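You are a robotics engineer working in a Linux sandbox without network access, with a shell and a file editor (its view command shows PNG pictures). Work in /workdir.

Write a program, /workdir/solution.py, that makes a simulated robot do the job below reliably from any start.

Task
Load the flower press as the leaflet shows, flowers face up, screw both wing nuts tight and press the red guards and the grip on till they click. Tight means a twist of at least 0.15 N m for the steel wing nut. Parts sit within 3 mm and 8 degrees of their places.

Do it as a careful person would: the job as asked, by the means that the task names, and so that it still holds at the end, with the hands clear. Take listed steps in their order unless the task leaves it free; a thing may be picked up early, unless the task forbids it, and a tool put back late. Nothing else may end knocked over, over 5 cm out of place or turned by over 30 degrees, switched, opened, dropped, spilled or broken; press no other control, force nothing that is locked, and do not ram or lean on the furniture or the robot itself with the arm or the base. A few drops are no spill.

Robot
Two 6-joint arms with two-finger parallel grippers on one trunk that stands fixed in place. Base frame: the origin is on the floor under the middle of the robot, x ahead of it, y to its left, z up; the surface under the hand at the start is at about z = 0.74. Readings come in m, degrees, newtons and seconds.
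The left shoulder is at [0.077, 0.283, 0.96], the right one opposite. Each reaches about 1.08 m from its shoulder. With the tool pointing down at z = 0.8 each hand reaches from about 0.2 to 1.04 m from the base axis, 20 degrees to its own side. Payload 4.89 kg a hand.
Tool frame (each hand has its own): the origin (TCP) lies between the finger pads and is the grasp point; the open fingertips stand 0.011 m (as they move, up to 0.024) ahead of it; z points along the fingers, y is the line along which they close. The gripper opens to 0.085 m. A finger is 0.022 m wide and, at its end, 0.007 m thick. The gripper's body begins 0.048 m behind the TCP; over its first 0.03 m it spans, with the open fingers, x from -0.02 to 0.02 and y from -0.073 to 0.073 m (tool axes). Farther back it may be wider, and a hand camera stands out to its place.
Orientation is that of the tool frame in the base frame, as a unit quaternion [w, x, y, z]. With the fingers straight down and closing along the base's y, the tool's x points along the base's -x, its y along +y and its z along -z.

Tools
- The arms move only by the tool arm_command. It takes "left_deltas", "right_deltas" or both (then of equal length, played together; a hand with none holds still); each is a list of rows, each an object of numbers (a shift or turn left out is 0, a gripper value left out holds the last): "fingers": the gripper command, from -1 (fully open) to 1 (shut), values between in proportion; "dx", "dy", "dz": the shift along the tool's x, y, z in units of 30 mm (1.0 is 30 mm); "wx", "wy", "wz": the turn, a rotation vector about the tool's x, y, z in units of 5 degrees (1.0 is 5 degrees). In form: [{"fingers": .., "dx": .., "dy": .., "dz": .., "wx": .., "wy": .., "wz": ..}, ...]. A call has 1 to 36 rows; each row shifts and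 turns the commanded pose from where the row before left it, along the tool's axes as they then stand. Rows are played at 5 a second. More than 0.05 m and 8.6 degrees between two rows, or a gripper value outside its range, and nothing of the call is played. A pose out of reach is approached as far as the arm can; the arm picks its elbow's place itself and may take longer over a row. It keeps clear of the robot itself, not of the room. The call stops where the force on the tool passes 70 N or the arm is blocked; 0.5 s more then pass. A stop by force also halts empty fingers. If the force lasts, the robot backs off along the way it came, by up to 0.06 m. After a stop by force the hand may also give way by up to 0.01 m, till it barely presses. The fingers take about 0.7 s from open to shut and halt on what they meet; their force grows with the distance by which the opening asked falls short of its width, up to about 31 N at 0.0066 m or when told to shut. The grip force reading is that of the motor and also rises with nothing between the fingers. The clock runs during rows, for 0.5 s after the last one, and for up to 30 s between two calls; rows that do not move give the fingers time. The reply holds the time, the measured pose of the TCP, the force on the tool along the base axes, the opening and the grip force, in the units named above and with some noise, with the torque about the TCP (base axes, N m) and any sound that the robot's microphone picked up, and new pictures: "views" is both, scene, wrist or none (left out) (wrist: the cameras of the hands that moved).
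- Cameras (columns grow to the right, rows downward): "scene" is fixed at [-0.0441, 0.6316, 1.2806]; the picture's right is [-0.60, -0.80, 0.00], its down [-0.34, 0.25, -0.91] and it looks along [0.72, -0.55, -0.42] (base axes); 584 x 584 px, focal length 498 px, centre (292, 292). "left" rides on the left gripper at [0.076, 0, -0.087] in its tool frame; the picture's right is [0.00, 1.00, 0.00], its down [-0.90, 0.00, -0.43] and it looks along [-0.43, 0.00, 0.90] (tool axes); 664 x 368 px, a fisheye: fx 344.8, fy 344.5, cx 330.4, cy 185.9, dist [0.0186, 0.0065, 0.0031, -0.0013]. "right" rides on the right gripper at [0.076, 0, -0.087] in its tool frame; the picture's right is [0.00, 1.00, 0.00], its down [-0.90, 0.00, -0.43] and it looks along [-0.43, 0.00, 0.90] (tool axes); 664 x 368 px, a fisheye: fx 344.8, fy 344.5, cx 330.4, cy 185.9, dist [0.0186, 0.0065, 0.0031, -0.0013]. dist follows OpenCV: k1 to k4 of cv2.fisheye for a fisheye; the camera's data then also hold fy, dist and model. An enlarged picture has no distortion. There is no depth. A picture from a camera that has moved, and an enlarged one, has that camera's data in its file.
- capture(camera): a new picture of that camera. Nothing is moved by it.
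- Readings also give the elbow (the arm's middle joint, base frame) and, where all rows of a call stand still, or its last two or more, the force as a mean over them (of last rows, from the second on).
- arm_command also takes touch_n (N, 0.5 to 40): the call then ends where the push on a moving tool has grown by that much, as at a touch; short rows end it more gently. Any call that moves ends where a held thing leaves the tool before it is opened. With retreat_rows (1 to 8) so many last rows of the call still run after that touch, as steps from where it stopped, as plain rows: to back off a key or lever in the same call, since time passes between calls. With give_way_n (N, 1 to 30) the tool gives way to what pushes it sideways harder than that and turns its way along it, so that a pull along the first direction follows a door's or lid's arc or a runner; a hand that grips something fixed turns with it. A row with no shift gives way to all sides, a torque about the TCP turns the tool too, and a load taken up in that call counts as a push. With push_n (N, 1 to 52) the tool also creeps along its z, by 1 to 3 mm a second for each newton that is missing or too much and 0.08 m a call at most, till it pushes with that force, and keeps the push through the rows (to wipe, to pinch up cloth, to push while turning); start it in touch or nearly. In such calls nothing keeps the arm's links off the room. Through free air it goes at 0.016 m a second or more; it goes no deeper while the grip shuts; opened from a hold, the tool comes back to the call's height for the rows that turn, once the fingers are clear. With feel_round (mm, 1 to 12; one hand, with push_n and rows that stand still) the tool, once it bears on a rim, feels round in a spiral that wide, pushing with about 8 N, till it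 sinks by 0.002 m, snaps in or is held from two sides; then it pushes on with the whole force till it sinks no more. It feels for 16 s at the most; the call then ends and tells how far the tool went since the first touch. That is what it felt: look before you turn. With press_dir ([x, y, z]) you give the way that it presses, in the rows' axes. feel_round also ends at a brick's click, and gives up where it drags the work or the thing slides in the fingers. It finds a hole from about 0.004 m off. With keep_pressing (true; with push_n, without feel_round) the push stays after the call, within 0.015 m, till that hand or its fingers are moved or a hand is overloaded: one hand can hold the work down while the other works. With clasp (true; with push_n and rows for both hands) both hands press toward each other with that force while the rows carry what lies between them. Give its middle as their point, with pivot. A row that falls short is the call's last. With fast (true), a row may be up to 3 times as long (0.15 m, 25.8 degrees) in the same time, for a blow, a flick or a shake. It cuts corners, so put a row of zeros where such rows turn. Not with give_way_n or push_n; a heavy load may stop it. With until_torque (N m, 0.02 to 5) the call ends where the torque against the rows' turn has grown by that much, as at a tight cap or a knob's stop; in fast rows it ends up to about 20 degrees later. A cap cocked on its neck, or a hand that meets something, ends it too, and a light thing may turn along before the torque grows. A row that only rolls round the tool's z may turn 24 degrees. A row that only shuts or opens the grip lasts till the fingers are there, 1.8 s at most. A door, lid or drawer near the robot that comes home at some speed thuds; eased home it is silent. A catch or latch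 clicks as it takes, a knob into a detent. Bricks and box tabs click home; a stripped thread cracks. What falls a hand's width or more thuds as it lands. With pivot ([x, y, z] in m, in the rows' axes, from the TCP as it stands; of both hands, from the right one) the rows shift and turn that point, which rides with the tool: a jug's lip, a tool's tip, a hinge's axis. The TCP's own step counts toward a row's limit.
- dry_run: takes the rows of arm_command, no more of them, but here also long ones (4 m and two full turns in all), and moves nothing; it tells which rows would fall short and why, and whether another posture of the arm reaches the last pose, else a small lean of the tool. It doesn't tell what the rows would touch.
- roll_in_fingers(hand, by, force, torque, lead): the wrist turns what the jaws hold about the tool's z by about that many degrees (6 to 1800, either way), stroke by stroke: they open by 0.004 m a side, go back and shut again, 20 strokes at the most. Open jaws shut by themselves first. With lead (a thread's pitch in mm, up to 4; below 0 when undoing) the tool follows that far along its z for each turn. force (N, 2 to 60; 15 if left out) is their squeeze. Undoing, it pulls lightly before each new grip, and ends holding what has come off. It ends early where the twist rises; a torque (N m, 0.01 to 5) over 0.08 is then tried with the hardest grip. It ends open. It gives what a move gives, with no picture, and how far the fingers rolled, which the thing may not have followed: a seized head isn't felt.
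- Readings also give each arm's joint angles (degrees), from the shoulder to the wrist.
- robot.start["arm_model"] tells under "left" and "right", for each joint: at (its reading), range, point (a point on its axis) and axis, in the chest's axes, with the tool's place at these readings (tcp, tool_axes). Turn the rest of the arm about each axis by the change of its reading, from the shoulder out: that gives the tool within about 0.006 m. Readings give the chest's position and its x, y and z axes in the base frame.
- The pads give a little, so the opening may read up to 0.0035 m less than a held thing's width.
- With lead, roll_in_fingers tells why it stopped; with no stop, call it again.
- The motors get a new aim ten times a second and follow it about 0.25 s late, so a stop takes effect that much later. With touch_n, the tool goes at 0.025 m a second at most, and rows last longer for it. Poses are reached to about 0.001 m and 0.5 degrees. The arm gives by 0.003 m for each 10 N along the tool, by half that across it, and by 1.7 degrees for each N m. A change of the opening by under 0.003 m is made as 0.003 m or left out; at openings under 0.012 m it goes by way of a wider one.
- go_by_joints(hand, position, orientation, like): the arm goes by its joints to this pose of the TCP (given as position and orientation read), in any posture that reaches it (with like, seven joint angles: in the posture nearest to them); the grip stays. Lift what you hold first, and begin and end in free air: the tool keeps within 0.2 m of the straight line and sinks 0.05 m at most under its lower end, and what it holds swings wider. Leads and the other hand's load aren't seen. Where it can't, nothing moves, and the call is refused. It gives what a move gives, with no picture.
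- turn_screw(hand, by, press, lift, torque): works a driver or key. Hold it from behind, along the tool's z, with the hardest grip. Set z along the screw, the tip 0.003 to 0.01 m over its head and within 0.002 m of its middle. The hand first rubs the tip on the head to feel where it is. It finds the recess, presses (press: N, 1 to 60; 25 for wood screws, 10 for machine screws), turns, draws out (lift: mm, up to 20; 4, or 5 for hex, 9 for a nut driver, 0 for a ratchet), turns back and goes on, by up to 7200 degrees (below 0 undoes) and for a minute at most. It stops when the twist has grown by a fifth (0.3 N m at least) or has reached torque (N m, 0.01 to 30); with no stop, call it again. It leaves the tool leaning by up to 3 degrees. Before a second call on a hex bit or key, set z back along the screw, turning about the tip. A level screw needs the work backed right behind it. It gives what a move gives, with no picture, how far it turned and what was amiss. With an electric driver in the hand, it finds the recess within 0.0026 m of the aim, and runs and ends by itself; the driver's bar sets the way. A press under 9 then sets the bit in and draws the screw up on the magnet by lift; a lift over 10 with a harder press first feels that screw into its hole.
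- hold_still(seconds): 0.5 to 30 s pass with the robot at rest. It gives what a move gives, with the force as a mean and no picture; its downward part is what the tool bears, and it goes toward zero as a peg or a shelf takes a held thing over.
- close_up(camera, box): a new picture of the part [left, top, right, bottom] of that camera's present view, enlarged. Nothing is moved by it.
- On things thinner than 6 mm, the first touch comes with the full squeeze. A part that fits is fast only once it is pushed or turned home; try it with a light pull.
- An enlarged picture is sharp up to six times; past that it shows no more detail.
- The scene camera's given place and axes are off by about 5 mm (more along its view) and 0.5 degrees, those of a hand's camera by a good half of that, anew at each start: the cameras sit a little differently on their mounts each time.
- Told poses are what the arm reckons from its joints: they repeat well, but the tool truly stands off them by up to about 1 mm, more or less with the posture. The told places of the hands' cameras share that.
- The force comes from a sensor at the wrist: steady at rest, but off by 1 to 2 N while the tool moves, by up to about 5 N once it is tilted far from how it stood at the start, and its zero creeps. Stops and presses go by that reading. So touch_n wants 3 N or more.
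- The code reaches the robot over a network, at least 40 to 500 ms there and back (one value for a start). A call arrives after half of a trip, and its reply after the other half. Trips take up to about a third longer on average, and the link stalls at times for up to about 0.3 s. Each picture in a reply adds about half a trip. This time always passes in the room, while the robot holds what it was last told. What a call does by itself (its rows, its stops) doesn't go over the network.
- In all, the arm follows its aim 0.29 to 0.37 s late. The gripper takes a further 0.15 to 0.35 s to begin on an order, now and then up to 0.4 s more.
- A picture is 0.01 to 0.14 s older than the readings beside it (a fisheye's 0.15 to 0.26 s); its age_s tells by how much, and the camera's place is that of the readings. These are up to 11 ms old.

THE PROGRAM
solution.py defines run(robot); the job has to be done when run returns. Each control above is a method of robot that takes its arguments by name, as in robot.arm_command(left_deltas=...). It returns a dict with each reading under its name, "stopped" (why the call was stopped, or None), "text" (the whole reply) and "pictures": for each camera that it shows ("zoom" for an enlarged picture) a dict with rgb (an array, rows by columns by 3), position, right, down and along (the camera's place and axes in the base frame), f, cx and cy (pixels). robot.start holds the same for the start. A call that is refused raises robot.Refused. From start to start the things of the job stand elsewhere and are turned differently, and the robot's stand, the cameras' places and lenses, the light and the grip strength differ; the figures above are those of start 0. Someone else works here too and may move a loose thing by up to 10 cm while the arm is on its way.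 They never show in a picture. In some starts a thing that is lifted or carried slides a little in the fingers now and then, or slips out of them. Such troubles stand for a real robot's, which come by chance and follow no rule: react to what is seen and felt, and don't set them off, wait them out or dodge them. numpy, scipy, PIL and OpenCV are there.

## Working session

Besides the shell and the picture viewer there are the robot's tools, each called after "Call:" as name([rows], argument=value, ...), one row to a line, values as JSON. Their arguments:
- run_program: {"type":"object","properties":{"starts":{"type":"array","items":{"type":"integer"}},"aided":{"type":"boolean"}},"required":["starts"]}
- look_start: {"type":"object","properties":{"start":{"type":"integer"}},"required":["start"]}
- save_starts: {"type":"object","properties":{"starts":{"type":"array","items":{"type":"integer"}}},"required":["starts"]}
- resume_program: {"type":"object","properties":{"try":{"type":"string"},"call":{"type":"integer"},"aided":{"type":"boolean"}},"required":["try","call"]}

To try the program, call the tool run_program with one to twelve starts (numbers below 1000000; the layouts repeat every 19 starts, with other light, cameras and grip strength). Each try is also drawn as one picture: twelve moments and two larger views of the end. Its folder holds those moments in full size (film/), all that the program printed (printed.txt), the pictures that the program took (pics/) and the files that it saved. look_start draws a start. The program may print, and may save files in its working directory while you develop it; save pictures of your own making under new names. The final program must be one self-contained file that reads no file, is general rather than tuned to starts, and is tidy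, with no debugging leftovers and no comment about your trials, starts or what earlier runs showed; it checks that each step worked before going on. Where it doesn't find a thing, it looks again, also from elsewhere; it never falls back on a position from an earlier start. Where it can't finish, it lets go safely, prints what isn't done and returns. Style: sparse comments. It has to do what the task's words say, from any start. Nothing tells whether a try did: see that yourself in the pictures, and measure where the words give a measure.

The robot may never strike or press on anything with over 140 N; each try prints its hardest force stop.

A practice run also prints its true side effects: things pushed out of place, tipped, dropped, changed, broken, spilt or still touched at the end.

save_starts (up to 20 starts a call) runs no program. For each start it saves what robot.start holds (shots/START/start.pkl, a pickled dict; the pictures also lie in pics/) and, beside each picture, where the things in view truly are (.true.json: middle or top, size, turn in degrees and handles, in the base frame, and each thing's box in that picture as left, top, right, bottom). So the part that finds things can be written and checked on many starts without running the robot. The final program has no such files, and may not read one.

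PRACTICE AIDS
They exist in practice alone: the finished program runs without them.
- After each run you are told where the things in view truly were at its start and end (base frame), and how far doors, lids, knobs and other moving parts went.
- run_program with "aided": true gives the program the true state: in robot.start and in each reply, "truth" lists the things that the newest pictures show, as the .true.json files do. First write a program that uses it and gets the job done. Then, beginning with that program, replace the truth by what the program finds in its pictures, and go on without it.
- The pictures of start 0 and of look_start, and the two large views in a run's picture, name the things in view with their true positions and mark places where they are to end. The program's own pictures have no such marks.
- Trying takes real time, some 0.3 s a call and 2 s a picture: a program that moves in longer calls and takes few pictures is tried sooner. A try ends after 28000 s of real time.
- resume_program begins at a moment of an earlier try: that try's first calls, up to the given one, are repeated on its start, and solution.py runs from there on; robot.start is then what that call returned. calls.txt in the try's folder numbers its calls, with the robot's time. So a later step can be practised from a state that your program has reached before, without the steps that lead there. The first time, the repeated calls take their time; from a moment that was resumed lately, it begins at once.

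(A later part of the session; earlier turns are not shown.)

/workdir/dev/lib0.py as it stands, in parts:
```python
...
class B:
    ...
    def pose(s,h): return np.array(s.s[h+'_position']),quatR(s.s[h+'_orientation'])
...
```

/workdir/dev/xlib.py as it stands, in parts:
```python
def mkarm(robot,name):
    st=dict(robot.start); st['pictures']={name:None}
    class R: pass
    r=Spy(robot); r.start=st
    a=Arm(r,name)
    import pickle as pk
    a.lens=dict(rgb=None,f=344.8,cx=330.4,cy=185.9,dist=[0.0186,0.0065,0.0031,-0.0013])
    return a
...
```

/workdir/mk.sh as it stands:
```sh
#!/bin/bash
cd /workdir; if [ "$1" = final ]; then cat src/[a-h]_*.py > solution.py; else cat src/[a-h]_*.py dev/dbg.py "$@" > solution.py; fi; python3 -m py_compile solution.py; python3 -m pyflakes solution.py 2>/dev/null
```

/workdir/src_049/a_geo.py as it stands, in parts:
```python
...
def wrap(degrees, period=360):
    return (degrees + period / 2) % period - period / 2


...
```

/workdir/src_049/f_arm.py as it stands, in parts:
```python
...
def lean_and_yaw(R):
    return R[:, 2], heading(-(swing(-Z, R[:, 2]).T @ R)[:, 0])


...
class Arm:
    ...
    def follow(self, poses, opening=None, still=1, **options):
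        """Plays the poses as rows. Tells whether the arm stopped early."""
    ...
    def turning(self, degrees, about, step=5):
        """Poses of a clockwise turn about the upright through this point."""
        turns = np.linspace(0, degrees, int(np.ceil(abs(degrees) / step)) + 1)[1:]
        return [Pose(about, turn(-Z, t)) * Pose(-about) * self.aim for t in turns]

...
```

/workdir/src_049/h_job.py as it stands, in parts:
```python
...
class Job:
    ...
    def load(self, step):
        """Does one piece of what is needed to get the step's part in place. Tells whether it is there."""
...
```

Call:
run_program(starts=[49,52,40,45,47,51], aided=true)

```text
start 49: the program ran to its end; ended at 2254 s after 948 calls; force stops 0; side effects: none; picture: runs/050_start49/film.png
truly, at the start (base frame, m): flower press base middle [0.749, -0.022, 0.79], turned 18.0 degrees; corrugated divider middle [0.75, 0.087, 0.752], turned -2.0 degrees; flower blotter middle [0.726, -0.402, 0.752], turned -3.0 degrees; corrugated divider middle [0.723, 0.173, 0.752], turned 2.0 degrees; flower blotter middle [0.715, -0.258, 0.752], turned 10.0 degrees; corrugated divider middle [0.796, 0.242, 0.75], turned -1.0 degrees; flower blotter middle [0.744, -0.334, 0.752], turned -2.0 degrees; corrugated divider middle [0.715, 0.309, 0.752], turned 0.0 degrees; flower blotter middle [0.704, -0.531, 0.747], turned -6.0 degrees; corrugated divider middle [0.794, 0.396, 0.75], turned -15.0 degrees; flower press top middle [0.591, 0.099, 0.746], turned 82.0 degrees; thick washer middle [0.595, 0.29, 0.75], turned -90.0 degrees; thick washer middle [0.591, 0.392, 0.747], turned -74.0 degrees; steel wing nut middle [0.593, -0.147, 0.747], turned -38.0 degrees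; steel wing nut middle [0.757, -0.11, 0.747], turned 14.0 degrees; stud guard middle [0.65, -0.136, 0.748], turned 175.0 degrees
truly, at the end (base frame, m): flower press base middle [0.748, -0.024, 0.79], turned 9.0 degrees; corrugated divider middle [0.748, -0.025, 0.758], turned 9.0 degrees; flower blotter middle [0.748, -0.024, 0.762], turned 9.0 degrees; corrugated divider middle [0.749, -0.025, 0.766], turned 9.0 degrees; flower blotter middle [0.748, -0.025, 0.77], turned 9.0 degrees; corrugated divider middle [0.749, -0.024, 0.774], turned 9.0 degrees; flower blotter middle [0.749, -0.024, 0.778], turned 9.0 degrees; corrugated divider middle [0.748, -0.024, 0.782], turned 9.0 degrees; flower blotter middle [0.748, -0.025, 0.786], turned 9.0 degrees; corrugated divider middle [0.748, -0.024, 0.79], turned 8.0 degrees; flower press top middle [0.748, -0.024, 0.798], turned -171.0 degrees; thick washer middle [0.688, -0.034, 0.806], turned -127.0 degrees; thick washer middle [0.808, -0.016, 0.806], turned 160.0 degrees; steel wing nut middle [0.808, -0.015, 0.818], turned 164.0 degrees; steel wing nut middle [0.688, -0.034, 0.818], turned -3.0 degrees; stud guard middle [0.688, -0.034, 0.84], turned -176.0 degrees
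Trying again: something is in the way of the fingers at the divider.
Trying again: something is in the way of the fingers at the blue.
Trying again: something is in the way of the fingers at the divider.
Trying again: the fingers did not close on the nut.
Trying again: the fingers slip on the nut.
JOB DONE 2009.6
breakaway at -61 0.12 last 0.09
breakaway at 61 0.14 last 0.02
END t=2254 calls=948 pics=212 real=4401 mem=315 left=0 snaps=3

start 52: the program ran to its end; ended at 2159 s after 913 calls; force stops 0; side effects: none; picture: runs/050_start52/film.png
truly, at the start (base frame, m): flower press base middle [0.777, -0.021, 0.79], turned 176.0 degrees; corrugated divider middle [0.739, 0.077, 0.752], turned -2.0 degrees; flower blotter middle [0.73, -0.403, 0.752], turned -2.0 degrees; corrugated divider middle [0.73, 0.161, 0.752], turned 0.0 degrees; flower blotter middle [0.729, -0.269, 0.752], turned 0.0 degrees; corrugated divider middle [0.704, 0.225, 0.752], turned 0.0 degrees; flower blotter middle [0.722, -0.338, 0.752], turned 1.0 degrees; corrugated divider middle [0.653, 0.293, 0.751], turned -3.0 degrees; flower blotter middle [0.71, -0.502, 0.752], turned 2.0 degrees; corrugated divider middle [0.75, 0.394, 0.752], turned -15.0 degrees; flower press top middle [0.819, -0.181, 0.753], turned -15.0 degrees; thick washer middle [0.593, 0.196, 0.742], turned -80.0 degrees; thick washer middle [0.596, 0.37, 0.75], turned -95.0 degrees; steel wing nut middle [0.581, -0.528, 0.747], turned 53.0 degrees; steel wing nut middle [0.57, -0.468, 0.747], turned 2.0 degrees; stud guard middle [0.868, 0.174, 0.748], turned 22.0 degrees
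truly, at the end (base frame, m): flower press base middle [0.783, -0.019, 0.79], turned 171.0 degrees; corrugated divider middle [0.784, -0.02, 0.758], turned -10.0 degrees; flower blotter middle [0.783, -0.02, 0.762], turned -9.0 degrees; corrugated divider middle [0.783, -0.019, 0.79], turned -9.0 degrees; flower blotter middle [0.784, -0.019, 0.77], turned -9.0 degrees; corrugated divider middle [0.784, -0.02, 0.782], turned -9.0 degrees; flower blotter middle [0.784, -0.019, 0.778], turned -9.0 degrees; corrugated divider middle [0.784, -0.02, 0.766], turned -10.0 degrees; flower blotter middle [0.783, -0.019, 0.786], turned -9.0 degrees; corrugated divider middle [0.784, -0.019, 0.774], turned -9.0 degrees; flower press top middle [0.783, -0.019, 0.798], turned -9.0 degrees; thick washer middle [0.844, -0.029, 0.806], turned -85.0 degrees; thick washer middle [0.723, -0.009, 0.806], turned 163.0 degrees; steel wing nut middle [0.723, -0.01, 0.817], turned -43.0 degrees; steel wing nut middle [0.843, -0.029, 0.817], turned -10.0 degrees; stud guard middle [0.723, -0.01, 0.84], turned 5.0 degrees
Trying again: something is in the way of the fingers at the pink.
JOB DONE 1914.3
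breakaway at -61 0.12 last 0.10
breakaway at 61 0.13 last 0.10
END t=2159 calls=913 pics=208 real=3722 mem=330 left=0 snaps=3

start 40: the program ran to its end; ended at 2757 s after 1085 calls; force stops 0; side effects: none; picture: runs/050_start40/film.png
truly, at the start (base frame, m): flower press base middle [0.86, 0.047, 0.79], turned -159.0 degrees; corrugated divider middle [0.904, 0.151, 0.749], turned -2.0 degrees; flower blotter middle [0.814, -0.31, 0.752], turned -2.0 degrees; corrugated divider middle [0.809, 0.271, 0.752], turned 2.0 degrees; flower blotter middle [0.818, -0.158, 0.752], turned -2.0 degrees; corrugated divider middle [0.83, 0.336, 0.752], turned 0.0 degrees; flower blotter middle [0.937, -0.244, 0.748], turned 1.0 degrees; corrugated divider middle [0.84, 0.411, 0.752], turned 4.0 degrees; flower blotter middle [0.901, -0.422, 0.749], turned -11.0 degrees; corrugated divider middle [0.85, 0.514, 0.751], turned -10.0 degrees; flower press top middle [0.808, -0.07, 0.756], turned 7.0 degrees; thick washer middle [0.675, 0.281, 0.742], turned -98.0 degrees; thick washer middle [0.679, 0.439, 0.747], turned -90.0 degrees; steel wing nut middle [0.693, -0.268, 0.747], turned 29.0 degrees; steel wing nut middle [0.705, -0.371, 0.747], turned -67.0 degrees; stud guard middle [0.7, 0.519, 0.748], turned -145.0 degrees
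truly, at the end (base frame, m): flower press base middle [0.757, -0.023, 0.79], turned -172.0 degrees; corrugated divider middle [0.758, -0.022, 0.79], turned 8.0 degrees; flower blotter middle [0.758, -0.024, 0.762], turned 9.0 degrees; corrugated divider middle [0.758, -0.023, 0.766], turned 8.0 degrees; flower blotter middle [0.759, -0.024, 0.77], turned 8.0 degrees; corrugated divider middle [0.758, -0.023, 0.774], turned 8.0 degrees; flower blotter middle [0.757, -0.024, 0.778], turned 8.0 degrees; corrugated divider middle [0.759, -0.023, 0.758], turned 8.0 degrees; flower blotter middle [0.758, -0.024, 0.786], turned 8.0 degrees; corrugated divider middle [0.757, -0.023, 0.782], turned 8.0 degrees; flower press top middle [0.757, -0.024, 0.798], turned 8.0 degrees; thick washer middle [0.698, -0.032, 0.806], turned -131.0 degrees; thick washer middle [0.817, -0.015, 0.806], turned -7.0 degrees; steel wing nut middle [0.697, -0.032, 0.818], turned -3.0 degrees; steel wing nut middle [0.818, -0.014, 0.817], turned -76.0 degrees; stud guard middle [0.818, -0.014, 0.84], turned 174.0 degrees
Trying again: something is in the way of the fingers at the divider.
Trying again: the fingers did not close on the nut.
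Trying again: the nut slipped out.
Trying again: the nut slipped out.
Trying again: the fingers slip on the nut.
JOB DONE 2537.4
breakaway at -61 0.14 last 0.12
breakaway at 61 0.14 last 0.05
END t=2757 calls=1085 pics=272 real=4265 mem=311 left=0 snaps=3

start 45: the program ran to its end; ended at 955 s after 455 calls; force stops 0; side effects: none; picture: runs/050_start45/film.png
truly, at the start (base frame, m): flower press base middle [0.862, 0.042, 0.79], turned 3.0 degrees; corrugated divider middle [0.89, 0.15, 0.748], turned 21.0 degrees; flower blotter middle [0.83, -0.31, 0.752], turned -3.0 degrees; corrugated divider middle [0.827, 0.258, 0.752], turned -7.0 degrees; flower blotter middle [0.84, -0.163, 0.752], turned 2.0 degrees; corrugated divider middle [0.846, 0.343, 0.752], turned 0.0 degrees; flower blotter middle [0.83, -0.236, 0.752], turned 1.0 degrees; corrugated divider middle [0.805, 0.411, 0.752], turned -3.0 degrees; flower blotter middle [0.885, -0.427, 0.748], turned -9.0 degrees; corrugated divider middle [0.828, 0.524, 0.749], turned 24.0 degrees; flower press top middle [0.825, -0.05, 0.754], turned 10.0 degrees; thick washer middle [0.704, 0.312, 0.742], turned -85.0 degrees; thick washer middle [0.659, 0.488, 0.742], turned -87.0 degrees; steel wing nut middle [0.702, -0.375, 0.747], turned -119.0 degrees; steel wing nut middle [0.716, -0.22, 0.747], turned -148.0 degrees; stud guard middle [0.746, 0.11, 0.748], turned -54.0 degrees
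truly, at the end (base frame, m): flower press base middle [0.733, 0.162, 0.793], turned -58.0 degrees; corrugated divider middle [0.89, 0.15, 0.748], turned 21.0 degrees; flower blotter middle [0.83, -0.31, 0.752], turned -3.0 degrees; corrugated divider middle [0.828, 0.256, 0.752], turned -17.0 degrees; flower blotter middle [0.84, -0.163, 0.752], turned 2.0 degrees; corrugated divider middle [0.846, 0.343, 0.752], turned 0.0 degrees; flower blotter middle [0.83, -0.236, 0.752], turned 1.0 degrees; corrugated divider middle [0.805, 0.411, 0.752], turned -3.0 degrees; flower blotter middle [0.885, -0.427, 0.748], turned -9.0 degrees; corrugated divider middle [0.828, 0.524, 0.749], turned 24.0 degrees; flower press top middle [0.825, -0.05, 0.754], turned 10.0 degrees; thick washer middle [0.668, 0.235, 0.743], turned -87.0 degrees; thick washer middle [0.659, 0.488, 0.742], turned -87.0 degrees; steel wing nut middle [0.702, -0.375, 0.747], turned -119.0 degrees; steel wing nut middle [0.716, -0.22, 0.747], turned -148.0 degrees; stud guard middle [0.836, 0.186, 0.748], turned -54.0 degrees
Trying again: the press is not where it was.
Trying again: the press is not where it was.
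Trying again: the press is not where it was.
Trying again: the press is not where it was.
Trying again: the press is not where it was.
Trying again: the press is not where it was.
Trying again: the press is not where it was.
Trying again: the press is not where it was.
Trying again: the press is not where it was.
Trying again: the press is not where it was.
Trying again: the press is not where it was.
Trying again: the press is not where it was.
Trying again: the press is not where it was.
Trying again: the press is not where it was.
Trying again: the press is not where it was.
Trying again: the press is not where it was.
Stopped: it failed too often. Not done: divider, pink, divider, yellow, divider, blue, divider, purple, divider, top, washer, washer, nut, nut, guard, guard, grip.
END t=955 calls=455 pics=154 real=1069 mem=312 left=17 snaps=0

start 47: the program ran to its end; ended at 2181 s after 882 calls; force stops 0; side effects: none; picture: runs/050_start47/film.png
truly, at the start (base frame, m): flower press base middle [0.825, 0.106, 0.79], turned -66.0 degrees; corrugated divider middle [0.78, 0.238, 0.752], turned 2.0 degrees; flower blotter middle [0.784, -0.261, 0.752], turned 2.0 degrees; corrugated divider middle [0.777, 0.305, 0.752], turned 3.0 degrees; flower blotter middle [0.768, -0.11, 0.752], turned 2.0 degrees; corrugated divider middle [0.78, 0.386, 0.752], turned 0.0 degrees; flower blotter middle [0.861, -0.184, 0.749], turned 9.0 degrees; corrugated divider middle [0.782, 0.465, 0.752], turned 3.0 degrees; flower blotter middle [0.858, -0.355, 0.749], turned 27.0 degrees; corrugated divider middle [0.788, 0.553, 0.752], turned 2.0 degrees; flower press top middle [0.808, -0.039, 0.756], turned -179.0 degrees; thick washer middle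 [0.649, 0.374, 0.742], turned -117.0 degrees; thick washer middle [0.649, 0.526, 0.75], turned -93.0 degrees; steel wing nut middle [0.639, 0.168, 0.747], turned 3.0 degrees; steel wing nut middle [0.691, 0.037, 0.747], turned -64.0 degrees; stud guard middle [0.62, 0.221, 0.748], turned -15.0 degrees
truly, at the end (base frame, m): flower press base middle [0.823, 0.094, 0.79], turned -83.0 degrees; corrugated divider middle [0.823, 0.094, 0.758], turned -83.0 degrees; flower blotter middle [0.822, 0.093, 0.762], turned 97.0 degrees; corrugated divider middle [0.822, 0.095, 0.766], turned -84.0 degrees; flower blotter middle [0.822, 0.094, 0.77], turned 97.0 degrees; corrugated divider middle [0.824, 0.094, 0.774], turned -84.0 degrees; flower blotter middle [0.823, 0.094, 0.778], turned 97.0 degrees; corrugated divider middle [0.822, 0.094, 0.782], turned -83.0 degrees; flower blotter middle [0.823, 0.094, 0.786], turned 97.0 degrees; corrugated divider middle [0.823, 0.094, 0.79], turned -84.0 degrees; flower press top middle [0.823, 0.093, 0.798], turned 97.0 degrees; thick washer middle [0.83, 0.034, 0.806], turned -153.0 degrees; thick washer middle [0.816, 0.155, 0.806], turned -177.0 degrees; steel wing nut middle [0.816, 0.155, 0.818], turned -61.0 degrees; steel wing nut middle [0.83, 0.033, 0.818], turned 150.0 degrees; stud guard middle [0.83, 0.033, 0.84], turned -38.0 degrees
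Trying again: something is in the way of the fingers at the yellow.
JOB DONE 1962.8
breakaway at -61 0.18 last 0.11
breakaway at 61 0.12 last 0.04
END t=2180 calls=882 pics=201 real=3697 mem=314 left=0 snaps=3

start 51: the program ran to its end; ended at 2308 s after 927 calls; force stops 0; side effects: none; picture: runs/050_start51/film.png
truly, at the start (base frame, m): flower press base middle [0.821, 0.037, 0.79], turned -174.0 degrees; corrugated divider middle [0.745, 0.128, 0.752], turned -3.0 degrees; flower blotter middle [0.73, -0.36, 0.752], turned -3.0 degrees; corrugated divider middle [0.71, 0.206, 0.752], turned -3.0 degrees; flower blotter middle [0.73, -0.212, 0.752], turned -1.0 degrees; corrugated divider middle [0.743, 0.282, 0.752], turned -8.0 degrees; flower blotter middle [0.739, -0.286, 0.752], turned -2.0 degrees; corrugated divider middle [0.727, 0.363, 0.752], turned 0.0 degrees; flower blotter middle [0.738, -0.455, 0.752], turned 8.0 degrees; corrugated divider middle [0.761, 0.444, 0.752], turned -16.0 degrees; flower press top middle [0.772, -0.102, 0.755], turned -39.0 degrees; thick washer middle [0.571, 0.223, 0.742], turned -70.0 degrees; thick washer middle [0.597, 0.442, 0.747], turned -88.0 degrees; steel wing nut middle [0.675, 0.041, 0.747], turned 26.0 degrees; steel wing nut middle [0.594, -0.243, 0.747], turned 56.0 degrees; stud guard middle [0.634, 0.125, 0.748], turned 70.0 degrees
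truly, at the end (base frame, m): flower press base middle [0.798, 0.028, 0.79], turned 176.0 degrees; corrugated divider middle [0.797, 0.028, 0.758], turned -4.0 degrees; flower blotter middle [0.797, 0.027, 0.762], turned -4.0 degrees; corrugated divider middle [0.798, 0.027, 0.774], turned -4.0 degrees; flower blotter middle [0.797, 0.029, 0.77], turned -4.0 degrees; corrugated divider middle [0.798, 0.027, 0.766], turned -4.0 degrees; flower blotter middle [0.797, 0.028, 0.778], turned -4.0 degrees; corrugated divider middle [0.798, 0.028, 0.782], turned -4.0 degrees; flower blotter middle [0.798, 0.027, 0.786], turned -4.0 degrees; corrugated divider middle [0.799, 0.028, 0.79], turned -5.0 degrees; flower press top middle [0.797, 0.029, 0.798], turned -4.0 degrees; thick washer middle [0.737, 0.032, 0.806], turned -103.0 degrees; thick washer middle [0.859, 0.024, 0.806], turned 144.0 degrees; steel wing nut middle [0.737, 0.032, 0.817], turned -51.0 degrees; steel wing nut middle [0.859, 0.023, 0.818], turned -55.0 degrees; stud guard middle [0.859, 0.023, 0.84], turned 66.0 degrees
Trying again: something is in the way of the fingers at the divider.
Trying again: something is in the way of the fingers at the divider.
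JOB DONE 2071.0
breakaway at -61 0.13 last 0.05
breakaway at 61 0.15 last 0.09
END t=2308 calls=927 pics=210 real=3933 mem=322 left=0 snaps=3
```

```bash
cd /workdir; for r in runs/050_*; do echo $r; grep "until_torque.*stopped" $r/log.txt | sed -E 's/.*(until_torque.: [0-9.]+).*F (\[[^]]*\]) M (\[[^]]*\]) w ([0-9.]+) stopped in row ([0-9]+) \([a-z ]*\): (.{20}).*/   \2 \3 \4 row \5 \6/'; grep -A1 LOOSEN $r/log.txt | grep -v "~" | tr -d '\n' | sed -E 's/ +/ /g; s/-0\./-./g; s/\] */]\n/g'; echo; done
```

```text
runs/050_start40
   [2.0, 1.7, -1.1] [0.16, 0.07, 0.4] 0.0194 row 12 the torque grew by t
   [1.0, -1.6, -1.0] [-0.01, -0.09, 0.18] 0.0213 row 16 the torque grew by t
   [-0.1, -0.6, -0.4] [-0.2, -0.13, 0.1] 0.0209 row 2 the torque grew by t
   [-1.5, -0.6, 2.8] [-0.29, -0.2, 0.18] 0.0186 row 2 the torque grew by t
   [-0.6, -0.6, 1.8] [-0.17, -0.13, 0.16] 0.0205 row 4 the torque grew by t
   [1.4, -2.6, -0.6] [-0.01, -0.06, 0.41] 0.0194 row 14 the torque grew by t
2654.6 #1036 LOOSEN -61 [ 0.01 0. 0. 0. -.01 -.01 -.04 -.11 -.09 -.11 -.14 -.11 -.12 -.1 -.11 -.1 -.14 -.09 -.14 -.1 -.11 -.1 -.11 -.1 -.11 -.09 -.12 -.1 -.09 -.1 -.12 -.08 -.11 -.11 -.09 -.11 -.14 -.09 -.11 -.08 -.11 -.1 -.12 -.09 -.09 -.14 -.09 -.1 -.11 -.12]
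--2741.8 #1080 LOOSEN 61 [-.01 0. 0. -.01 -.01 0.01 -.01 -.01 -.03 -.05 -.14 -.06 -.06 -.05 -.06 -.06 -.06 -.05 -.05 -.05 -.05 -.05]
2752.4 #1084 > withdraw
runs/050_start45

runs/050_start47
   [-2.4, -3.6, 1.2] [0.25, 0.14, 0.4] 0.0195 row 16 the torque grew by t
   [3.9, -1.6, 0.5] [-0.04, 0.02, 0.39] 0.0195 row 13 the torque grew by t
2067.3 #823 LOOSEN -61 [ 0. -.01 -.01 -.02 -.01 -.05 -.12 -.11 -.09 -.15 -.15 -.14 -.11 -.1 -.12 -.14 -.09 -.09 -.13 -.11 -.13 -.11 -.14 -.12 -.1 -.1 -.1 -.09 -.18 -.1 -.1 -.08 -.08 -.11 -.12 -.09 -.08 -.09 -.09 -.1 -.1 -.09 -.1 -.1 -.11 -.09 -.09 -.1 -.11 -.11]
--2165.6 #877 LOOSEN 61 [-.01 -.02 0. 0.01 0. -.01 -.03 -.1 -.01 -.03 0. 0.01 -.01 -.04 -.11 0. -.01 0. -.03 -.06 -.1 -.12 -.07 -.06 -.06 -.05 -.07 -.05 -.05 -.05 -.05 -.04]
2174.9 #881 > withdraw
runs/050_start49
   [0.1, 3.5, 0.0] [-0.03, 0.0, 0.37] 0.0193 row 10 the torque grew by t
   [-0.3, -1.6, 0.9] [0.1, -0.07, 0.2] 0.0176 row 11 the torque grew by t
   [0.9, -1.7, 1.4] [-0.08, 0.02, 0.23] 0.0179 row 2 the torque grew by t
   [1.2, -0.5, 0.9] [0.0, 0.02, 0.12] 0.0204 row 2 the held thing left 
   [1.3, -1.9, 0.9] [-0.06, 0.05, 0.39] 0.0193 row 14 the torque grew by t
2121.5 #871 LOOSEN -61 [ 0.02 0.01 0.01 -.01 -.03 -.09 0. 0.01 0.01 -.01 -.07 0.01 0.01 0. 0. 0. -.05 -.11 -.08 -.12 -.1 -.11 -.1 -.11 -.07 -.12 -.09 -.09 -.1 -.1 -.09 -.1 -.1 -.09 -.11 -.1 -.11 -.09 -.07 -.1 -.1 -.12 -.1 -.11 -.1 -.1 -.08 -.1 -.07 -.09]
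--2240.0 #943 LOOSEN 61 [-.02 0. 0. -.02 -.01 -.03 -.02 -.02 -.06 -.12 -.05 -.08 -.1 -.07 -.05 -.05 -.07 -.05 -.04 -.05 -.06 -.06 -.07 -.07 -.06 -.05 -.07 -.06 -.06 -.05 -.05 -.07 -.07 -.06 -.06 -.06 -.05 -.05 -.04 -.07 -.07 -.05 -.07 -.07 -.06 -.09 -.14 -.05 -.06 -.02]

runs/050_start51
   [0.9, 3.1, 0.4] [0.05, 0.1, 0.37] 0.0191 row 10 the torque grew by t
   [0.4, -2.1, 0.7] [0.06, 0.05, 0.13] 0.0175 row 13 the torque grew by t
   [0.3, -3.2, 1.2] [-0.13, 0.05, 0.31] 0.0195 row 3 the torque grew by t
2162.3 #850 LOOSEN -61 [-.01 -.01 -.02 -.01 -.02 -.02 -.02 -.03 -.07 -.12 -.1 -.13 -.11 -.13 -.13 -.12 -.12 -.07 -.06 -.06 -.06 -.04 -.06 -.05 -.06 -.05 -.05 -.05 -.06 -.05 -.05 -.05 -.05 -.05]
--2292.6 #922 LOOSEN 61 [ 0. 0. -.01 0. 0. -.01 -.07 -.11 -.02 -.02 0. 0. -.08 -.14 -.1 -.11 -.09 -.09 -.1 -.12 -.15 -.1 -.12 -.13 -.12 -.09 -.06 -.09 -.09 -.09 -.11 -.1 -.09 -.09 -.09 -.1 -.12 -.12 -.09 -.1 -.12 -.1 -.07 -.07 -.09 -.09 -.08 -.09 -.1 -.09]

runs/050_start52
   [-1.0, -2.2, 0.5] [0.0, 0.08, 0.4] 0.0201 row 13 the torque grew by t
   [1.7, 2.7, -0.9] [0.07, 0.32, 0.3] 0.0172 row 16 the torque grew by t
2030.2 #838 LOOSEN -61 [ 0. -.01 -.01 -.01 -.01 -.01 -.04 -.1 -.1 -.01 -.01 -.01 0. -.02 -.01 -.06 -.09 -.1 -.1 -.1 -.12 -.09 -.12 -.11 -.12 -.12 -.11 -.11 -.11 -.08 -.1 -.09 -.09 -.1 -.1 -.09 -.08 -.1 -.1 -.09 -.09 -.1 -.1 -.1 -.11 -.12 -.1 -.1 -.11 -.1 ]
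--2143.1 #908 LOOSEN 61 [ 0. 0.01 -.01 0. -.01 -.01 -.07 -.08 -.07 -.06 -.09 -.06 -.07 -.08 -.11 -.08 -.1 -.06 -.04 -.05 -.04 -.04 -.04 -.04 -.04 -.03 -.07 -.12 -.1 -.1 -.08 -.09 -.1 -.1 -.09 -.13 -.13 -.08 -.07 -.09 -.07 -.12 -.09 -.08 -.09 -.11 -.09 -.09 -.1 -.1 ]
```

```bash
cd /workdir; sed -n 1,110p runs/050_start45/log.txt | cut -c1-200 | grep -v "examine best"
```

```text
   0.0 #0  > look_around
  23.0 #15   > calibrate left [v0,v1,v2,v3,v4,v5,v6]
  54.4 #29   = cal [-1.77 -1.81 -2.93 -0.31  0.11  0.27]
  78.4 #44   > calibrate right [v14,v15,v16,v17,v18,v19,v20]
 110.3 #58   = cal [-1.22 -1.56 -3.19  0.03 -0.13  0.1 ]
 110.3 #58   > search [14] []
 152.5 #63    = inspect False washer(707.0 304.7 750.8 y93.1 t66.3) q0.16
 160.7 #67    = inspect True washer(660.2 488.2 740.4 y0.4 t0.5) q0.82
 170.1 #71    = inspect True guard(747.2 110.7 740.4 y-0.0 t0.4) q0.69
 183.2 #76    = inspect True nut(721.9 -227.6 747.2 y-148.1 t90.1) q0.73
 196.1 #81    = inspect True guard(729.0 145.3 740.3 y-0.0 t0.4) q0.69
 208.4 #86    = inspect True nut(711.3 -380.0 747.2 y-118.5 t89.8) q0.75
 217.7 #90    = inspect True grip(716.3 -91.4 743.6 y-105.0 t65.7) q0.76
 217.7 #90   = things missing {'washer': 1}
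 217.7 #90  = things 
      blue(830.8 -236.6 750.0 y0.9 t0.7) q0.90 
      purple(886.3 -426.3 746.3 y-8.7 t16.1) q0.88 
      pink(830.8 -310.4 749.9 y-3.1 t0.3) q0.88 
      yellow(841.3 -163.2 749.5 y2.1 t0.8) q0.88 
      divider(805.6 411.5 750.3 y177.0 t0.4) q0.84 
      divider(828.1 524.3 747.8 y23.7 t5.3) q0.84 
      divider(890.8 150.9 746.3 y21.4 t15.5) q0.82 
      divider(846.6 344.2 750.4 y-0.0 t1.0) q0.81 
      top(826.0 -51.4 748.0 y10.2 t12.7) q0.79 
      divider(827.5 258.3 749.6 y172.8 t0.8) q0.78 
      washer(660.2 488.2 740.4 y0.4 t0.5) q0.82 
      guard(747.2 110.7 740.4 y-0.0 t0.4) q0.69 
      nut(721.9 -227.6 747.2 y-148.1 t90.1) q0.73 
      guard(729.0 145.3 740.3 y-0.0 t0.4) q0.69 
      nut(711.3 -380.0 747.2 y-118.5 t89.8) q0.75 
      grip(716.3 -91.4 743.6 y-105.0 t65.7) q0.76 
      base(863.9 41.7 740.3 y2.7 t0.2) q0.90 missing {'washer': 1}
 217.7 #90  > load divider@0,16
 232.1 #95    ~ fit_press fit [v42,v43] q0.81 d [-0.51  0.42  0.09] rot [ 0. -0. -0.]
 232.1 #95   = press (863.4 42.2 740.1 y2.6 t0.0)
 232.1 #95   = nearer_press Move[left c6.5 d7.0 drop0 to(733.4 162.2 740.0 y-57.4 t0.0)]
 232.1 #95   > clear_round base(733.4 162.2 740.0 y-57.4 t0.0) q0.90
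 244.9 #99    = inspect True guard(747.0 110.6 740.3 y0.0 t0.4) q0.70
 244.9 #99    > take guard(747.0 110.6 740.3 y0.0 t0.4) q0.70 Move[left c1.4 d5.0 drop0 to(837.1 185.7 740.1 y-0.0 t0.4)]
 250.2 #102     ~ take fit [v46] q0.73 d [ 0.23 -0.22 -0.08] rot [-0.1  0.  -0.1]
 255.2 #104    = took guard(-0.6 -0.0 29.3 y164.5 t179.6) q0.70 tool (746.7 110.7 769.5 y-16 t0.3) w 0.0136
 255.2 #104    > set_down left 
 257.8 #106     ~ see_load fit [v47] q0.84 d [ 0.14  0.09 -0.26] rot [-0.3  0.  -0. ]
 261.3 #107     . l {'touch_n': 4} [836.7 185.1 770.1] F [-0.8, 0.1, 0.9] M [-0.01, -0.1, 0.02] w 0.0136 stopped in row 13 (left hand): the force on the tool changed by as much as was asked; the comma
 263.6 #109     = release guard(837.5 185.8 740.3 y-0.1 t0.5) q0.70 rel (-19.2 144.6 0.2 y-2.8 t0.5) tool (836.9 185.3 769.8 y-16 t0.9)
 263.6 #109    = set_down guard(837.5 185.8 740.3 y-0.1 t0.5) q0.70
 263.6 #109   = clear_round True
 270.7 #114    ~ fit_press fit [v48,v49] q0.88 d [0.01 0.22 0.  ] rot [ 0.  -0.  -0.1]
 270.7 #114   = press (863.4 42.4 740.0 y2.6 t0.0)
 270.7 #114   = nearer_press Move[left c5.5 d7.0 drop0 to(733.4 162.4 740.0 y-57.4 t0.0)]
 270.7 #114   > clear_round base(733.4 162.4 740.0 y-57.4 t0.0) q0.90
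 282.4 #118    = inspect True guard(728.7 145.3 740.6 y0.0 t0.5) q0.70
 282.4 #118    > take guard(728.7 145.3 740.6 y0.0 t0.5) q0.70 Move[left c2.0 d5.0 drop0 to(743.9 310.3 740.0 y-0.0 t0.4)]
 287.3 #121     ~ take fit [v52] q0.73 d [ 0.21 -0.02 -0.12] rot [-0.1 -0.   0. ]
 292.3 #123    = took guard(0.5 -0.0 29.2 y179.5 t179.8) q0.70 tool (729.3 145.4 769.7 y-0 t0.5) w 0.0139
 292.3 #123    > set_down left 
 295.1 #125     ~ see_load fit [v53] q0.79 d [ 0.29  0.2  -0.22] rot [-0.1 -0.1 -0. ]
 298.9 #126     . l {'touch_n': 4} [744.2 309.9 770.1] F [-0.6, 0.4, 0.5] M [-0.07, -0.08, 0.01] w 0.0139 stopped in row 14 (left hand): the force on the tool changed by as much as was asked; the comm
 301.4 #128     = release guard(744.3 310.6 740.2 y-0.4 t0.3) q0.70 rel (-106.9 273.3 0.2 y-3.0 t0.3) tool (744.7 310.2 769.6 y-1 t0.6)
 301.4 #128    = set_down guard(744.3 310.6 740.2 y-0.4 t0.3) q0.70
 301.4 #128   = clear_round True
 309.1 #133    ~ fit_press fit [v54,v55] q0.86 d [ 0.17 -0.18 -0.13] rot [ 0.  -0.   0.1]
 309.1 #133   = press (863.6 42.2 739.9 y2.6 t0.0)
 309.1 #133   = nearer_press Move[left c4.5 d7.0 drop0 to(733.6 162.2 740.0 y-57.4 t0.0)]
 309.1 #133   > take base(863.6 42.2 739.9 y2.6 t0.0) q0.90 Move[left c4.5 d7.0 drop0 to(733.6 162.2 740.0 y-57.4 t0.0)]
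 315.9 #136    ~ take fit [v56] q0.95 d [ 0.1  -0.2   0.04] rot [-0.  0.  0.]
 321.5 #138   = took base(-8.5 -0.0 26.6 y179.5 t170.0) q0.90 tool (850.7 41.7 764.6 y2 t10.0) w 0.0561
 321.5 #138   > set_down left 
 324.9 #140    ~ see_load fit [v57] q0.91 d [-0.04  0.36 -0.3 ] rot [-0.   0.1 -0.1]
 327.8 #141    . l {'touch_n': 4} [727.3 173.1 769.9] F [0.0, 0.4, -1.4] M [-0.03, 0.01, 0.0] w 0.0561 stopped in row 11 (left hand): the force on the tool changed by as much as was asked; the command
 330.4 #143    . l {'touch_n': 4} [727.4 173.1 769.5] F [0.2, 0.0, -1.4] M [0.03, 0.05, -0.02] w 0.0561 stopped in row 5 (left hand): the force on the tool changed by as much as was asked; the command
 332.5 #145    = release base(734.6 162.9 743.8 y-57.7 t0.3) q0.90 rel (-123.3 126.4 4.0 y-60.3 t0.3) tool (727.9 173.4 769.0 y-58 t9.8)
 332.5 #145   = set_down base(734.6 162.9 743.8 y-57.7 t0.3) q0.90
 340.1 #150    ~ fit_press fit [v58,v59] q0.62 d [0.43 1.51 0.27] rot [ 0.   0.  -0.7]
 340.1 #150   = press (734.0 163.7 740.3 y-58.1 t0.0)
 351.6 #154   = inspect True divider(827.1 258.0 750.6 y172.9 t0.4) q0.81
 351.6 #154   > take divider(827.1 258.0 750.6 y172.9 t0.4) q0.81 Move[left c1.0 d9.5 drop9 to(734.0 163.7 756.3 y121.9 t0.0)]
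 356.8 #157    ~ take fit [v62] q0.99 d [ 0.45 -0.04 -0.18] rot [ 0.3  0.1 -0.1]
 362.3 #159   = took divider(9.5 -0.0 15.9 y-0.3 t179.8) q0.81 tool (837.1 257.0 766.2 y-7 t0.5) w 0.0449
 362.3 #159   > put_on divider@0,16 Move[left c1.0 d9.5 drop9 to(734.0 163.7 756.3 y121.9 t0.0)]
 365.6 #161    ~ see_load fit [v63] q0.94 d [-0.13  0.54 -0.02] rot [-0.  -0.3 -0.2]
 365.6 #161    ~ fit_press fit [v63] q0.45 d [-0.44 -0.29  0.18] rot [0.  0.  0.2]
 365.6 #161   ! put_on Trouble('the press is not where it was')
 365.6 #161  ! load Trouble('the press is not where it was')
 365.6 #161  > recover
 373.1 #164   = release divider(827.3 258.4 750.0 y172.7 t0.1) q0.81 rel (-31.0 129.2 9.7 y-129.2 t0.1) tool (837.3 256.8 764.9 y-7 t0.4)
 373.1 #164  > load divider@0,16
 380.7 #169    ~ fit_press fit [v64,v65] q0.65 d [-0.2   0.01  0.16] rot [-0.   0.   0.1]
 380.7 #169   = press (733.8 163.7 740.2 y-58.0 t0.0)
 389.1 #173   = inspect True divider(827.3 258.2 750.2 y172.5 t0.1) q0.83
 389.1 #173   > take divider(827.3 258.2 750.2 y172.5 t0.1) q0.83 Move[left c1.0 d9.5 drop9 to(733.8 163.7 756.2 y122.0 t0.0)]
 394.2 #176    ~ take fit [v68] q1.00 d [-0.04 -0.26  0.04] rot [ 0.1  0.2 -0. ]
 400.0 #178   = took divider(9.9 0.0 15.7 y-0.5 t179.8) q0.83 tool (837.1 256.5 766.0 y-8 t0.1) w 0.0449
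 400.0 #178   > put_on divider@0,16 Move[left c1.0 d9.5 drop9 to(733.8 163.7 756.2 y122.0 t0.0)]
 403.3 #180    ~ see_load fit [v69] q0.94 d [-0.08  0.15 -0.12] rot [-0.1 -0.1 -0.2]
 403.3 #180    ~ fit_press fit [v69] q0.45 d [-0.15 -0.31  0.19] rot [-0.   0.   0.1]
 403.3 #180   ! put_on Trouble('the press is not where it was')
 403.3 #180  ! load Trouble('the press is not where it was')
 403.3 #180  > recover
```

```bash
cd /workdir; cat > dev/nuts.py <<'E'
import pickle,sys,numpy as np
for run in sys.argv[1:]:
    L=pickle.load(open(f'/workdir/runs/{run}/log.pkl','rb')); last=None; print(run)
    for p in L:
        T=p['truth'] or []
        b=[t for t in T if 'base' in t['name']]
        if not b: continue
        b=b[0]; a=np.radians(b['yaw']); u=np.array([np.cos(a),np.sin(a)])
        s=''
        for w in ('nut','washer'):
            for x,t in sorted([((np.array(t['centre'][:2])-b['centre'][:2])@u,t) for t in T if w in t['name'] and t['centre'][2]>.8],key=lambda r:r[0]):
                s+=' | %s%+d z%.4f y%7.1f'%(w[0],np.sign(x),t['centre'][2],(t['yaw']-b['yaw']+180)%360-180)
        if 'n' in s and s!=last: print('%7.1f %-9s base %6.1f'%(p['time'],p['tag'],b['yaw']),s)
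        last=s
E
python3 dev/nuts.py 050_start52 050_start47 050_start51; python3 - <<'E'
import pickle
L=pickle.load(open('/workdir/runs/050_start52/log.pkl','rb'))
print([t for t in L[-1]['truth'] if 'nut' in t['name']])
E
```

```text
050_start52
  958.5 see_load  base  176.0  | n-1 z0.8720 y  -45.0 | w-1 z0.8060 y  104.0 | w+1 z0.8060 y   -8.0
  960.1 see_load  base  176.0  | n-1 z0.8580 y  -45.0 | w-1 z0.8060 y  104.0 | w+1 z0.8060 y   -8.0
  985.8 views_of  base  176.0  | n-1 z0.8230 y  136.0 | w-1 z0.8060 y  104.0 | w+1 z0.8060 y   -8.0
 1246.3 views_of  base  174.0  | n-1 z0.8170 y  103.0 | w-1 z0.8060 y  105.0 | w+1 z0.8060 y   -7.0
 1314.3 see_load  base  174.0  | n-1 z0.8170 y  103.0 | n+1 z0.8700 y  -44.0 | w-1 z0.8060 y  105.0 | w+1 z0.8060 y   -7.0
 1316.1 see_load  base  174.0  | n-1 z0.8170 y  103.0 | n+1 z0.8560 y  -44.0 | w-1 z0.8060 y  105.0 | w+1 z0.8060 y   -7.0
 1343.4 views_of  base  174.0  | n-1 z0.8170 y  103.0 | n+1 z0.8230 y  135.0 | w-1 z0.8060 y  104.0 | w+1 z0.8060 y   -8.0
 1366.1 tighten   base  174.0  | n-1 z0.8170 y  104.0 | n+1 z0.8230 y  135.0 | w-1 z0.8060 y  105.0 | w+1 z0.8060 y   -7.0
 1603.5 views_of  base  172.0  | n-1 z0.8170 y  106.0 | n+1 z0.8170 y   78.0 | w-1 z0.8060 y  104.0 | w+1 z0.8060 y   -8.0
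 1647.3 views_of  base  171.0  | n-1 z0.8170 y  107.0 | n+1 z0.8170 y   79.0 | w-1 z0.8060 y  105.0 | w+1 z0.8060 y   -7.0
 1675.3 views_of  base  172.0  | n-1 z0.8170 y  106.0 | n+1 z0.8170 y   78.0 | w-1 z0.8060 y  104.0 | w+1 z0.8060 y   -8.0
 1947.9 _measure  base  171.0  | n-1 z0.8170 y  106.0 | n+1 z0.8170 y   79.0 | w-1 z0.8060 y  104.0 | w+1 z0.8060 y   -8.0
 2044.5 views_of  base  171.0  | n-1 z0.8170 y  174.0 | n+1 z0.8170 y   82.0 | w-1 z0.8060 y  105.0 | w+1 z0.8060 y   -8.0
 2066.6 _measure  base  170.0  | n-1 z0.8170 y  174.0 | n+1 z0.8170 y   82.0 | w-1 z0.8060 y  105.0 | w+1 z0.8060 y   -7.0
050_start47
 1030.6 see_load  base  -81.0  | n+1 z0.8710 y    0.0 | w-1 z0.8060 y  -94.0 | w+1 z0.8060 y  -71.0
 1032.4 see_load  base  -81.0  | n+1 z0.8570 y    0.0 | w-1 z0.8060 y  -94.0 | w+1 z0.8060 y  -71.0
 1056.6 views_of  base  -82.0  | n+1 z0.8230 y -179.0 | w-1 z0.8060 y  -94.0 | w+1 z0.8060 y  -71.0
 1079.1 tighten   base  -82.0  | n+1 z0.8230 y -179.0 | w-1 z0.8060 y  -94.0 | w+1 z0.8060 y  -70.0
 1311.8 views_of  base  -84.0  | n+1 z0.8180 y  160.0 | w-1 z0.8060 y  -93.0 | w+1 z0.8060 y  -69.0
 1377.0 see_load  base  -84.0  | n-1 z0.8730 y -164.0 | n+1 z0.8180 y  160.0 | w-1 z0.8060 y  -93.0 | w+1 z0.8060 y  -69.0
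 1378.8 see_load  base  -84.0  | n-1 z0.8570 y -164.0 | n+1 z0.8180 y  160.0 | w-1 z0.8060 y  -93.0 | w+1 z0.8060 y  -69.0
 1420.7 views_of  base  -83.0  | n-1 z0.8230 y   15.0 | n+1 z0.8180 y  159.0 | w-1 z0.8060 y  -93.0 | w+1 z0.8060 y  -70.0
 1448.7 tighten   base  -81.0  | n-1 z0.8230 y   14.0 | n+1 z0.8180 y  159.0 | w-1 z0.8060 y  -94.0 | w+1 z0.8060 y  -70.0
 1692.8 views_of  base  -81.0  | n-1 z0.8170 y  -25.0 | n+1 z0.8180 y  162.0 | w-1 z0.8060 y  -94.0 | w+1 z0.8060 y  -70.0
 1990.0 _measure  base  -83.0  | n-1 z0.8170 y  -24.0 | n+1 z0.8180 y  162.0 | w-1 z0.8060 y  -94.0 | w+1 z0.8060 y  -70.0
 2081.7 views_of  base  -83.0  | n-1 z0.8170 y  -20.0 | n+1 z0.8180 y -127.0 | w-1 z0.8060 y  -94.0 | w+1 z0.8060 y  -70.0
 2109.9 _measure  base  -84.0  | n-1 z0.8170 y  -20.0 | n+1 z0.8180 y -127.0 | w-1 z0.8060 y  -94.0 | w+1 z0.8060 y  -69.0
050_start51
 1106.6 see_load  base -174.0  | n+1 z0.8700 y   90.0 | w-1 z0.8060 y  -31.0 | w+1 z0.8060 y   82.0
 1108.4 see_load  base -174.0  | n+1 z0.8560 y   91.0 | w-1 z0.8060 y  -31.0 | w+1 z0.8060 y   82.0
 1149.3 views_of  base -179.0  | n+1 z0.8230 y  -84.0 | w-1 z0.8060 y  -31.0 | w+1 z0.8060 y   82.0
 1206.2 tighten   base -179.0  | n+1 z0.8230 y  -84.0 | w-1 z0.8060 y  -31.0 | w+1 z0.8060 y   83.0
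 1459.3 views_of  base  179.0  | n+1 z0.8170 y   75.0 | w-1 z0.8060 y  -31.0 | w+1 z0.8060 y   81.0
 1531.5 see_load  base  179.0  | n-1 z0.8700 y  -75.0 | n+1 z0.8170 y   75.0 | w-1 z0.8060 y  -31.0 | w+1 z0.8060 y   81.0
 1533.4 see_load  base  179.0  | n-1 z0.8570 y  -75.0 | n+1 z0.8170 y   75.0 | w-1 z0.8060 y  -31.0 | w+1 z0.8060 y   81.0
 1555.4 views_of  base  179.0  | n-1 z0.8230 y  105.0 | n+1 z0.8170 y   76.0 | w-1 z0.8060 y  -31.0 | w+1 z0.8060 y   82.0
 1838.0 views_of  base  177.0  | n-1 z0.8170 y   59.0 | n+1 z0.8170 y   83.0 | w-1 z0.8060 y  -31.0 | w+1 z0.8060 y   82.0
 1882.5 views_of  base  177.0  | n-1 z0.8170 y   58.0 | n+1 z0.8170 y   83.0 | w-1 z0.8060 y  -31.0 | w+1 z0.8060 y   82.0
 1909.3 views_of  base  178.0  | n-1 z0.8170 y   58.0 | n+1 z0.8170 y   82.0 | w-1 z0.8060 y  -32.0 | w+1 z0.8060 y   81.0
 1952.9 views_of  base  177.0  | n-1 z0.8170 y   59.0 | n+1 z0.8170 y   83.0 | w-1 z0.8060 y  -31.0 | w+1 z0.8060 y   82.0
 1978.8 views_of  base  177.0  | n-1 z0.8170 y   58.0 | n+1 z0.8170 y   83.0 | w-1 z0.8060 y  -31.0 | w+1 z0.8060 y   82.0
 2066.2 views_of  base  177.0  | n-1 z0.8170 y   59.0 | n+1 z0.8170 y   83.0 | w-1 z0.8060 y  -31.0 | w+1 z0.8060 y   82.0
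 2099.7 _measure  base  176.0  | n-1 z0.8170 y   58.0 | n+1 z0.8170 y   82.0 | w-1 z0.8060 y  -32.0 | w+1 z0.8060 y   81.0
 2177.2 views_of  base  175.0  | n-1 z0.8170 y   61.0 | n+1 z0.8170 y  127.0 | w-1 z0.8060 y  -32.0 | w+1 z0.8060 y   82.0
[{'name': 'steel wing nut', 'centre': [0.721, -0.008, 0.817], 'size': [0.038, 0.014, 0.018], 'yaw': -108.0, 'tilt': 0, 'foot_top_z': [0.808, 0.826]}, {'name': 'steel wing nut', 'centre': [0.841, -0.029, 0.817], 'size': [0.038, 0.014, 0.018], 'yaw': -16.0, 'tilt': 0, 'foot_top_z': [0.808, 0.826]}]
```

```bash
cd /workdir; cat dev/xlib.py; grep -n "tighten nut\|until_torque" runs/050_start52/log.txt | cut -c1-140 | head -18; sed -n '520,560p' runs/050_start52/calls.txt | cut -c1-150 | head -5
```

```text
def mkarm(robot,name):
    st=dict(robot.start); st['pictures']={name:None}
    class R: pass
    r=Spy(robot); r.start=st
    a=Arm(r,name)
    import pickle as pk
    a.lens=dict(rgb=None,f=344.8,cx=330.4,cy=185.9,dist=[0.0186,0.0065,0.0031,-0.0013])
    return a
def rd(a): return '%s F%s M%s w%.1f gf%.1f %s'%(tp(a.pose),a.force,a.moment,a.opening*1e3,a.reply[a.name+'_grip_force'],str(a.reply['stopped'])[:60])
def tr(robot,box=(200,200,230,230)):
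    r=robot.close_up(camera='scene',box=list(box))
    return [(t['name'][-4:],t['centre'],t['yaw']) for t in r['truth'] if 'base' in t['name'] or 'nut' in t['name'] and t['centre'][2]>.8]
300: 990.4 #437  > tighten nut@-61,76 0
302:1030.7 #450   . r {'until_torque': 0.25} [839.6 -24.6 837.2] F [0.5, -0.4, 0.2] M [0.07, 0.06, 0.05] w 0.0184
303:1047.9 #454   . r {'until_torque': 0.25} [839.1 -24.3 837.3] F [0.4, -1.6, -0.1] M [0.1, 0.07, 0.06] w 0.0184
304:1064.9 #458   . r {'until_torque': 0.25} [839.3 -24.5 837.7] F [0.4, -0.4, 0.2] M [0.05, 0.05, 0.04] w 0.0189
305:1081.9 #462   . r {'until_torque': 0.25} [839.5 -24.5 837.9] F [0.6, -0.1, 0.2] M [-0.01, 0.11, 0.05] w 0.018
306:1099.0 #466   . r {'until_torque': 0.25} [840.  -24.5 837.3] F [0.6, -0.7, 0.3] M [0.07, 0.14, 0.06] w 0.018
307:1116.0 #470   . r {'until_torque': 0.25} [840.1 -24.2 837.2] F [0.7, -0.5, 0.2] M [0.07, 0.09, 0.06] w 0.0184
308:1133.0 #474   . r {'until_torque': 0.25} [840.  -24.4 837.5] F [0.1, -0.5, 0.3] M [0.05, 0.03, 0.05] w 0.0184
309:1150.2 #478   . r {'until_torque': 0.25} [839.7 -24.1 837.5] F [1.0, -0.4, 0.3] M [0.06, 0.13, 0.06] w 0.0189
310:1167.4 #482   . r {'until_torque': 0.25} [839.9 -24.3 837.5] F [0.5, -0.5, 0.6] M [0.07, 0.08, 0.05] w 0.0189
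311:1184.2 #486   . r {'until_torque': 0.25} [839.7 -24.5 837.3] F [0.4, -0.5, -0.1] M [0.05, 0.09, 0.05] w 0.018
312:1201.5 #490   . r {'until_torque': 0.25} [839.4 -24.7 837.7] F [0.0, -0.6, -0.4] M [0.06, 0.04, 0.05] w 0.0184
313:1218.5 #494   . r {'until_torque': 0.25} [839.4 -24.5 837.5] F [-0.2, -0.9, 0.4] M [0.08, -0.01, 0.06] w 0.0189
314:1230.3 #498   . r {'until_torque': 0.25} [839.2 -25.3 837.4] F [-1.0, -2.2, 0.5] M [0.0, 0.08, 0.4] w 0.0201 stopped in row 13 (right ha
354:1348.1 #553  > tighten nut@61,76 0
356:1382.8 #565   . l {'until_torque': 0.25} [718.5 -14.  838.2] F [1.8, -0.3, -1.0] M [0.08, 0.27, -0.01] w 0.0184
357:1400.0 #569   . l {'until_torque': 0.25} [718.9 -13.9 837.7] F [1.5, -0.7, -1.4] M [0.11, 0.24, 0.0] w 0.0189
358:1417.4 #573   . l {'until_torque': 0.25} [718.5 -13.2 838. ] F [1.4, 0.1, -0.7] M [0.03, 0.21, 0.01] w 0.0189
520 1278.2 s arm_command
521 1282.9 s arm_command
522 1283.3 s close_up
523 1286.7 s arm_command
524 1288.0 s arm_command
```

```bash
cd /workdir; sed -n '494,499p' runs/050_start52/calls.txt; cat > dev/x1.py <<'E'

def rel(robot):
    r=robot.close_up(camera='right',box=[232,100,432,300]); T=r['truth']
    b=[t for t in T if 'base' in t['name']]; n=[t for t in T if 'nut' in t['name'] and t['centre'][2]>.8]
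    return (b[0]['yaw'] if b else None,[(t['yaw'],t['foot_top_z']) for t in n])
def run(robot):
    a=mkarm(robot,'right'); axis=a.pose.p.copy(); y0=lean_and_yaw(a.pose.R)[1]; zero=a.moment[2]
    def step(d,rows=1,pic=True):
        a.follow(a.turning(d,axis,abs(d)/rows+1e-6),still=2)
        print('%5.1f M%.2f F%s w%.1f'%(wrap(y0-lean_and_yaw(a.pose.R)[1]),a.moment[2]-zero,a.force,a.opening*1e3),rel(robot) if pic else '',str(a.reply['stopped'] or '')[:30]); return a.moment[2]-zero
    print(zero,rel(robot)); step(36,8)
    for i in range(30):
        if step(2.5)>.45: break
    print('hold'); r=robot.hold_still(seconds=5); print(r['right_moment'][2]-zero,rel(robot))
    print('back'); step(-10,3); r=robot.hold_still(seconds=5); print(r['right_moment'][2]-zero,rel(robot))
    for i in range(20):
        if step(2)>.9: break
    print('back'); step(-60,12)
    for i in range(30): step(-3)
E
./mk.sh dev/xlib.py dev/x1.py
```

```text
494 1218.5 s arm_command
495 1220.0 s arm_command
496 1225.7 s arm_command
497 1227.2 s arm_command
498 1230.3 s arm_command
499 1232.0 s arm_command
```

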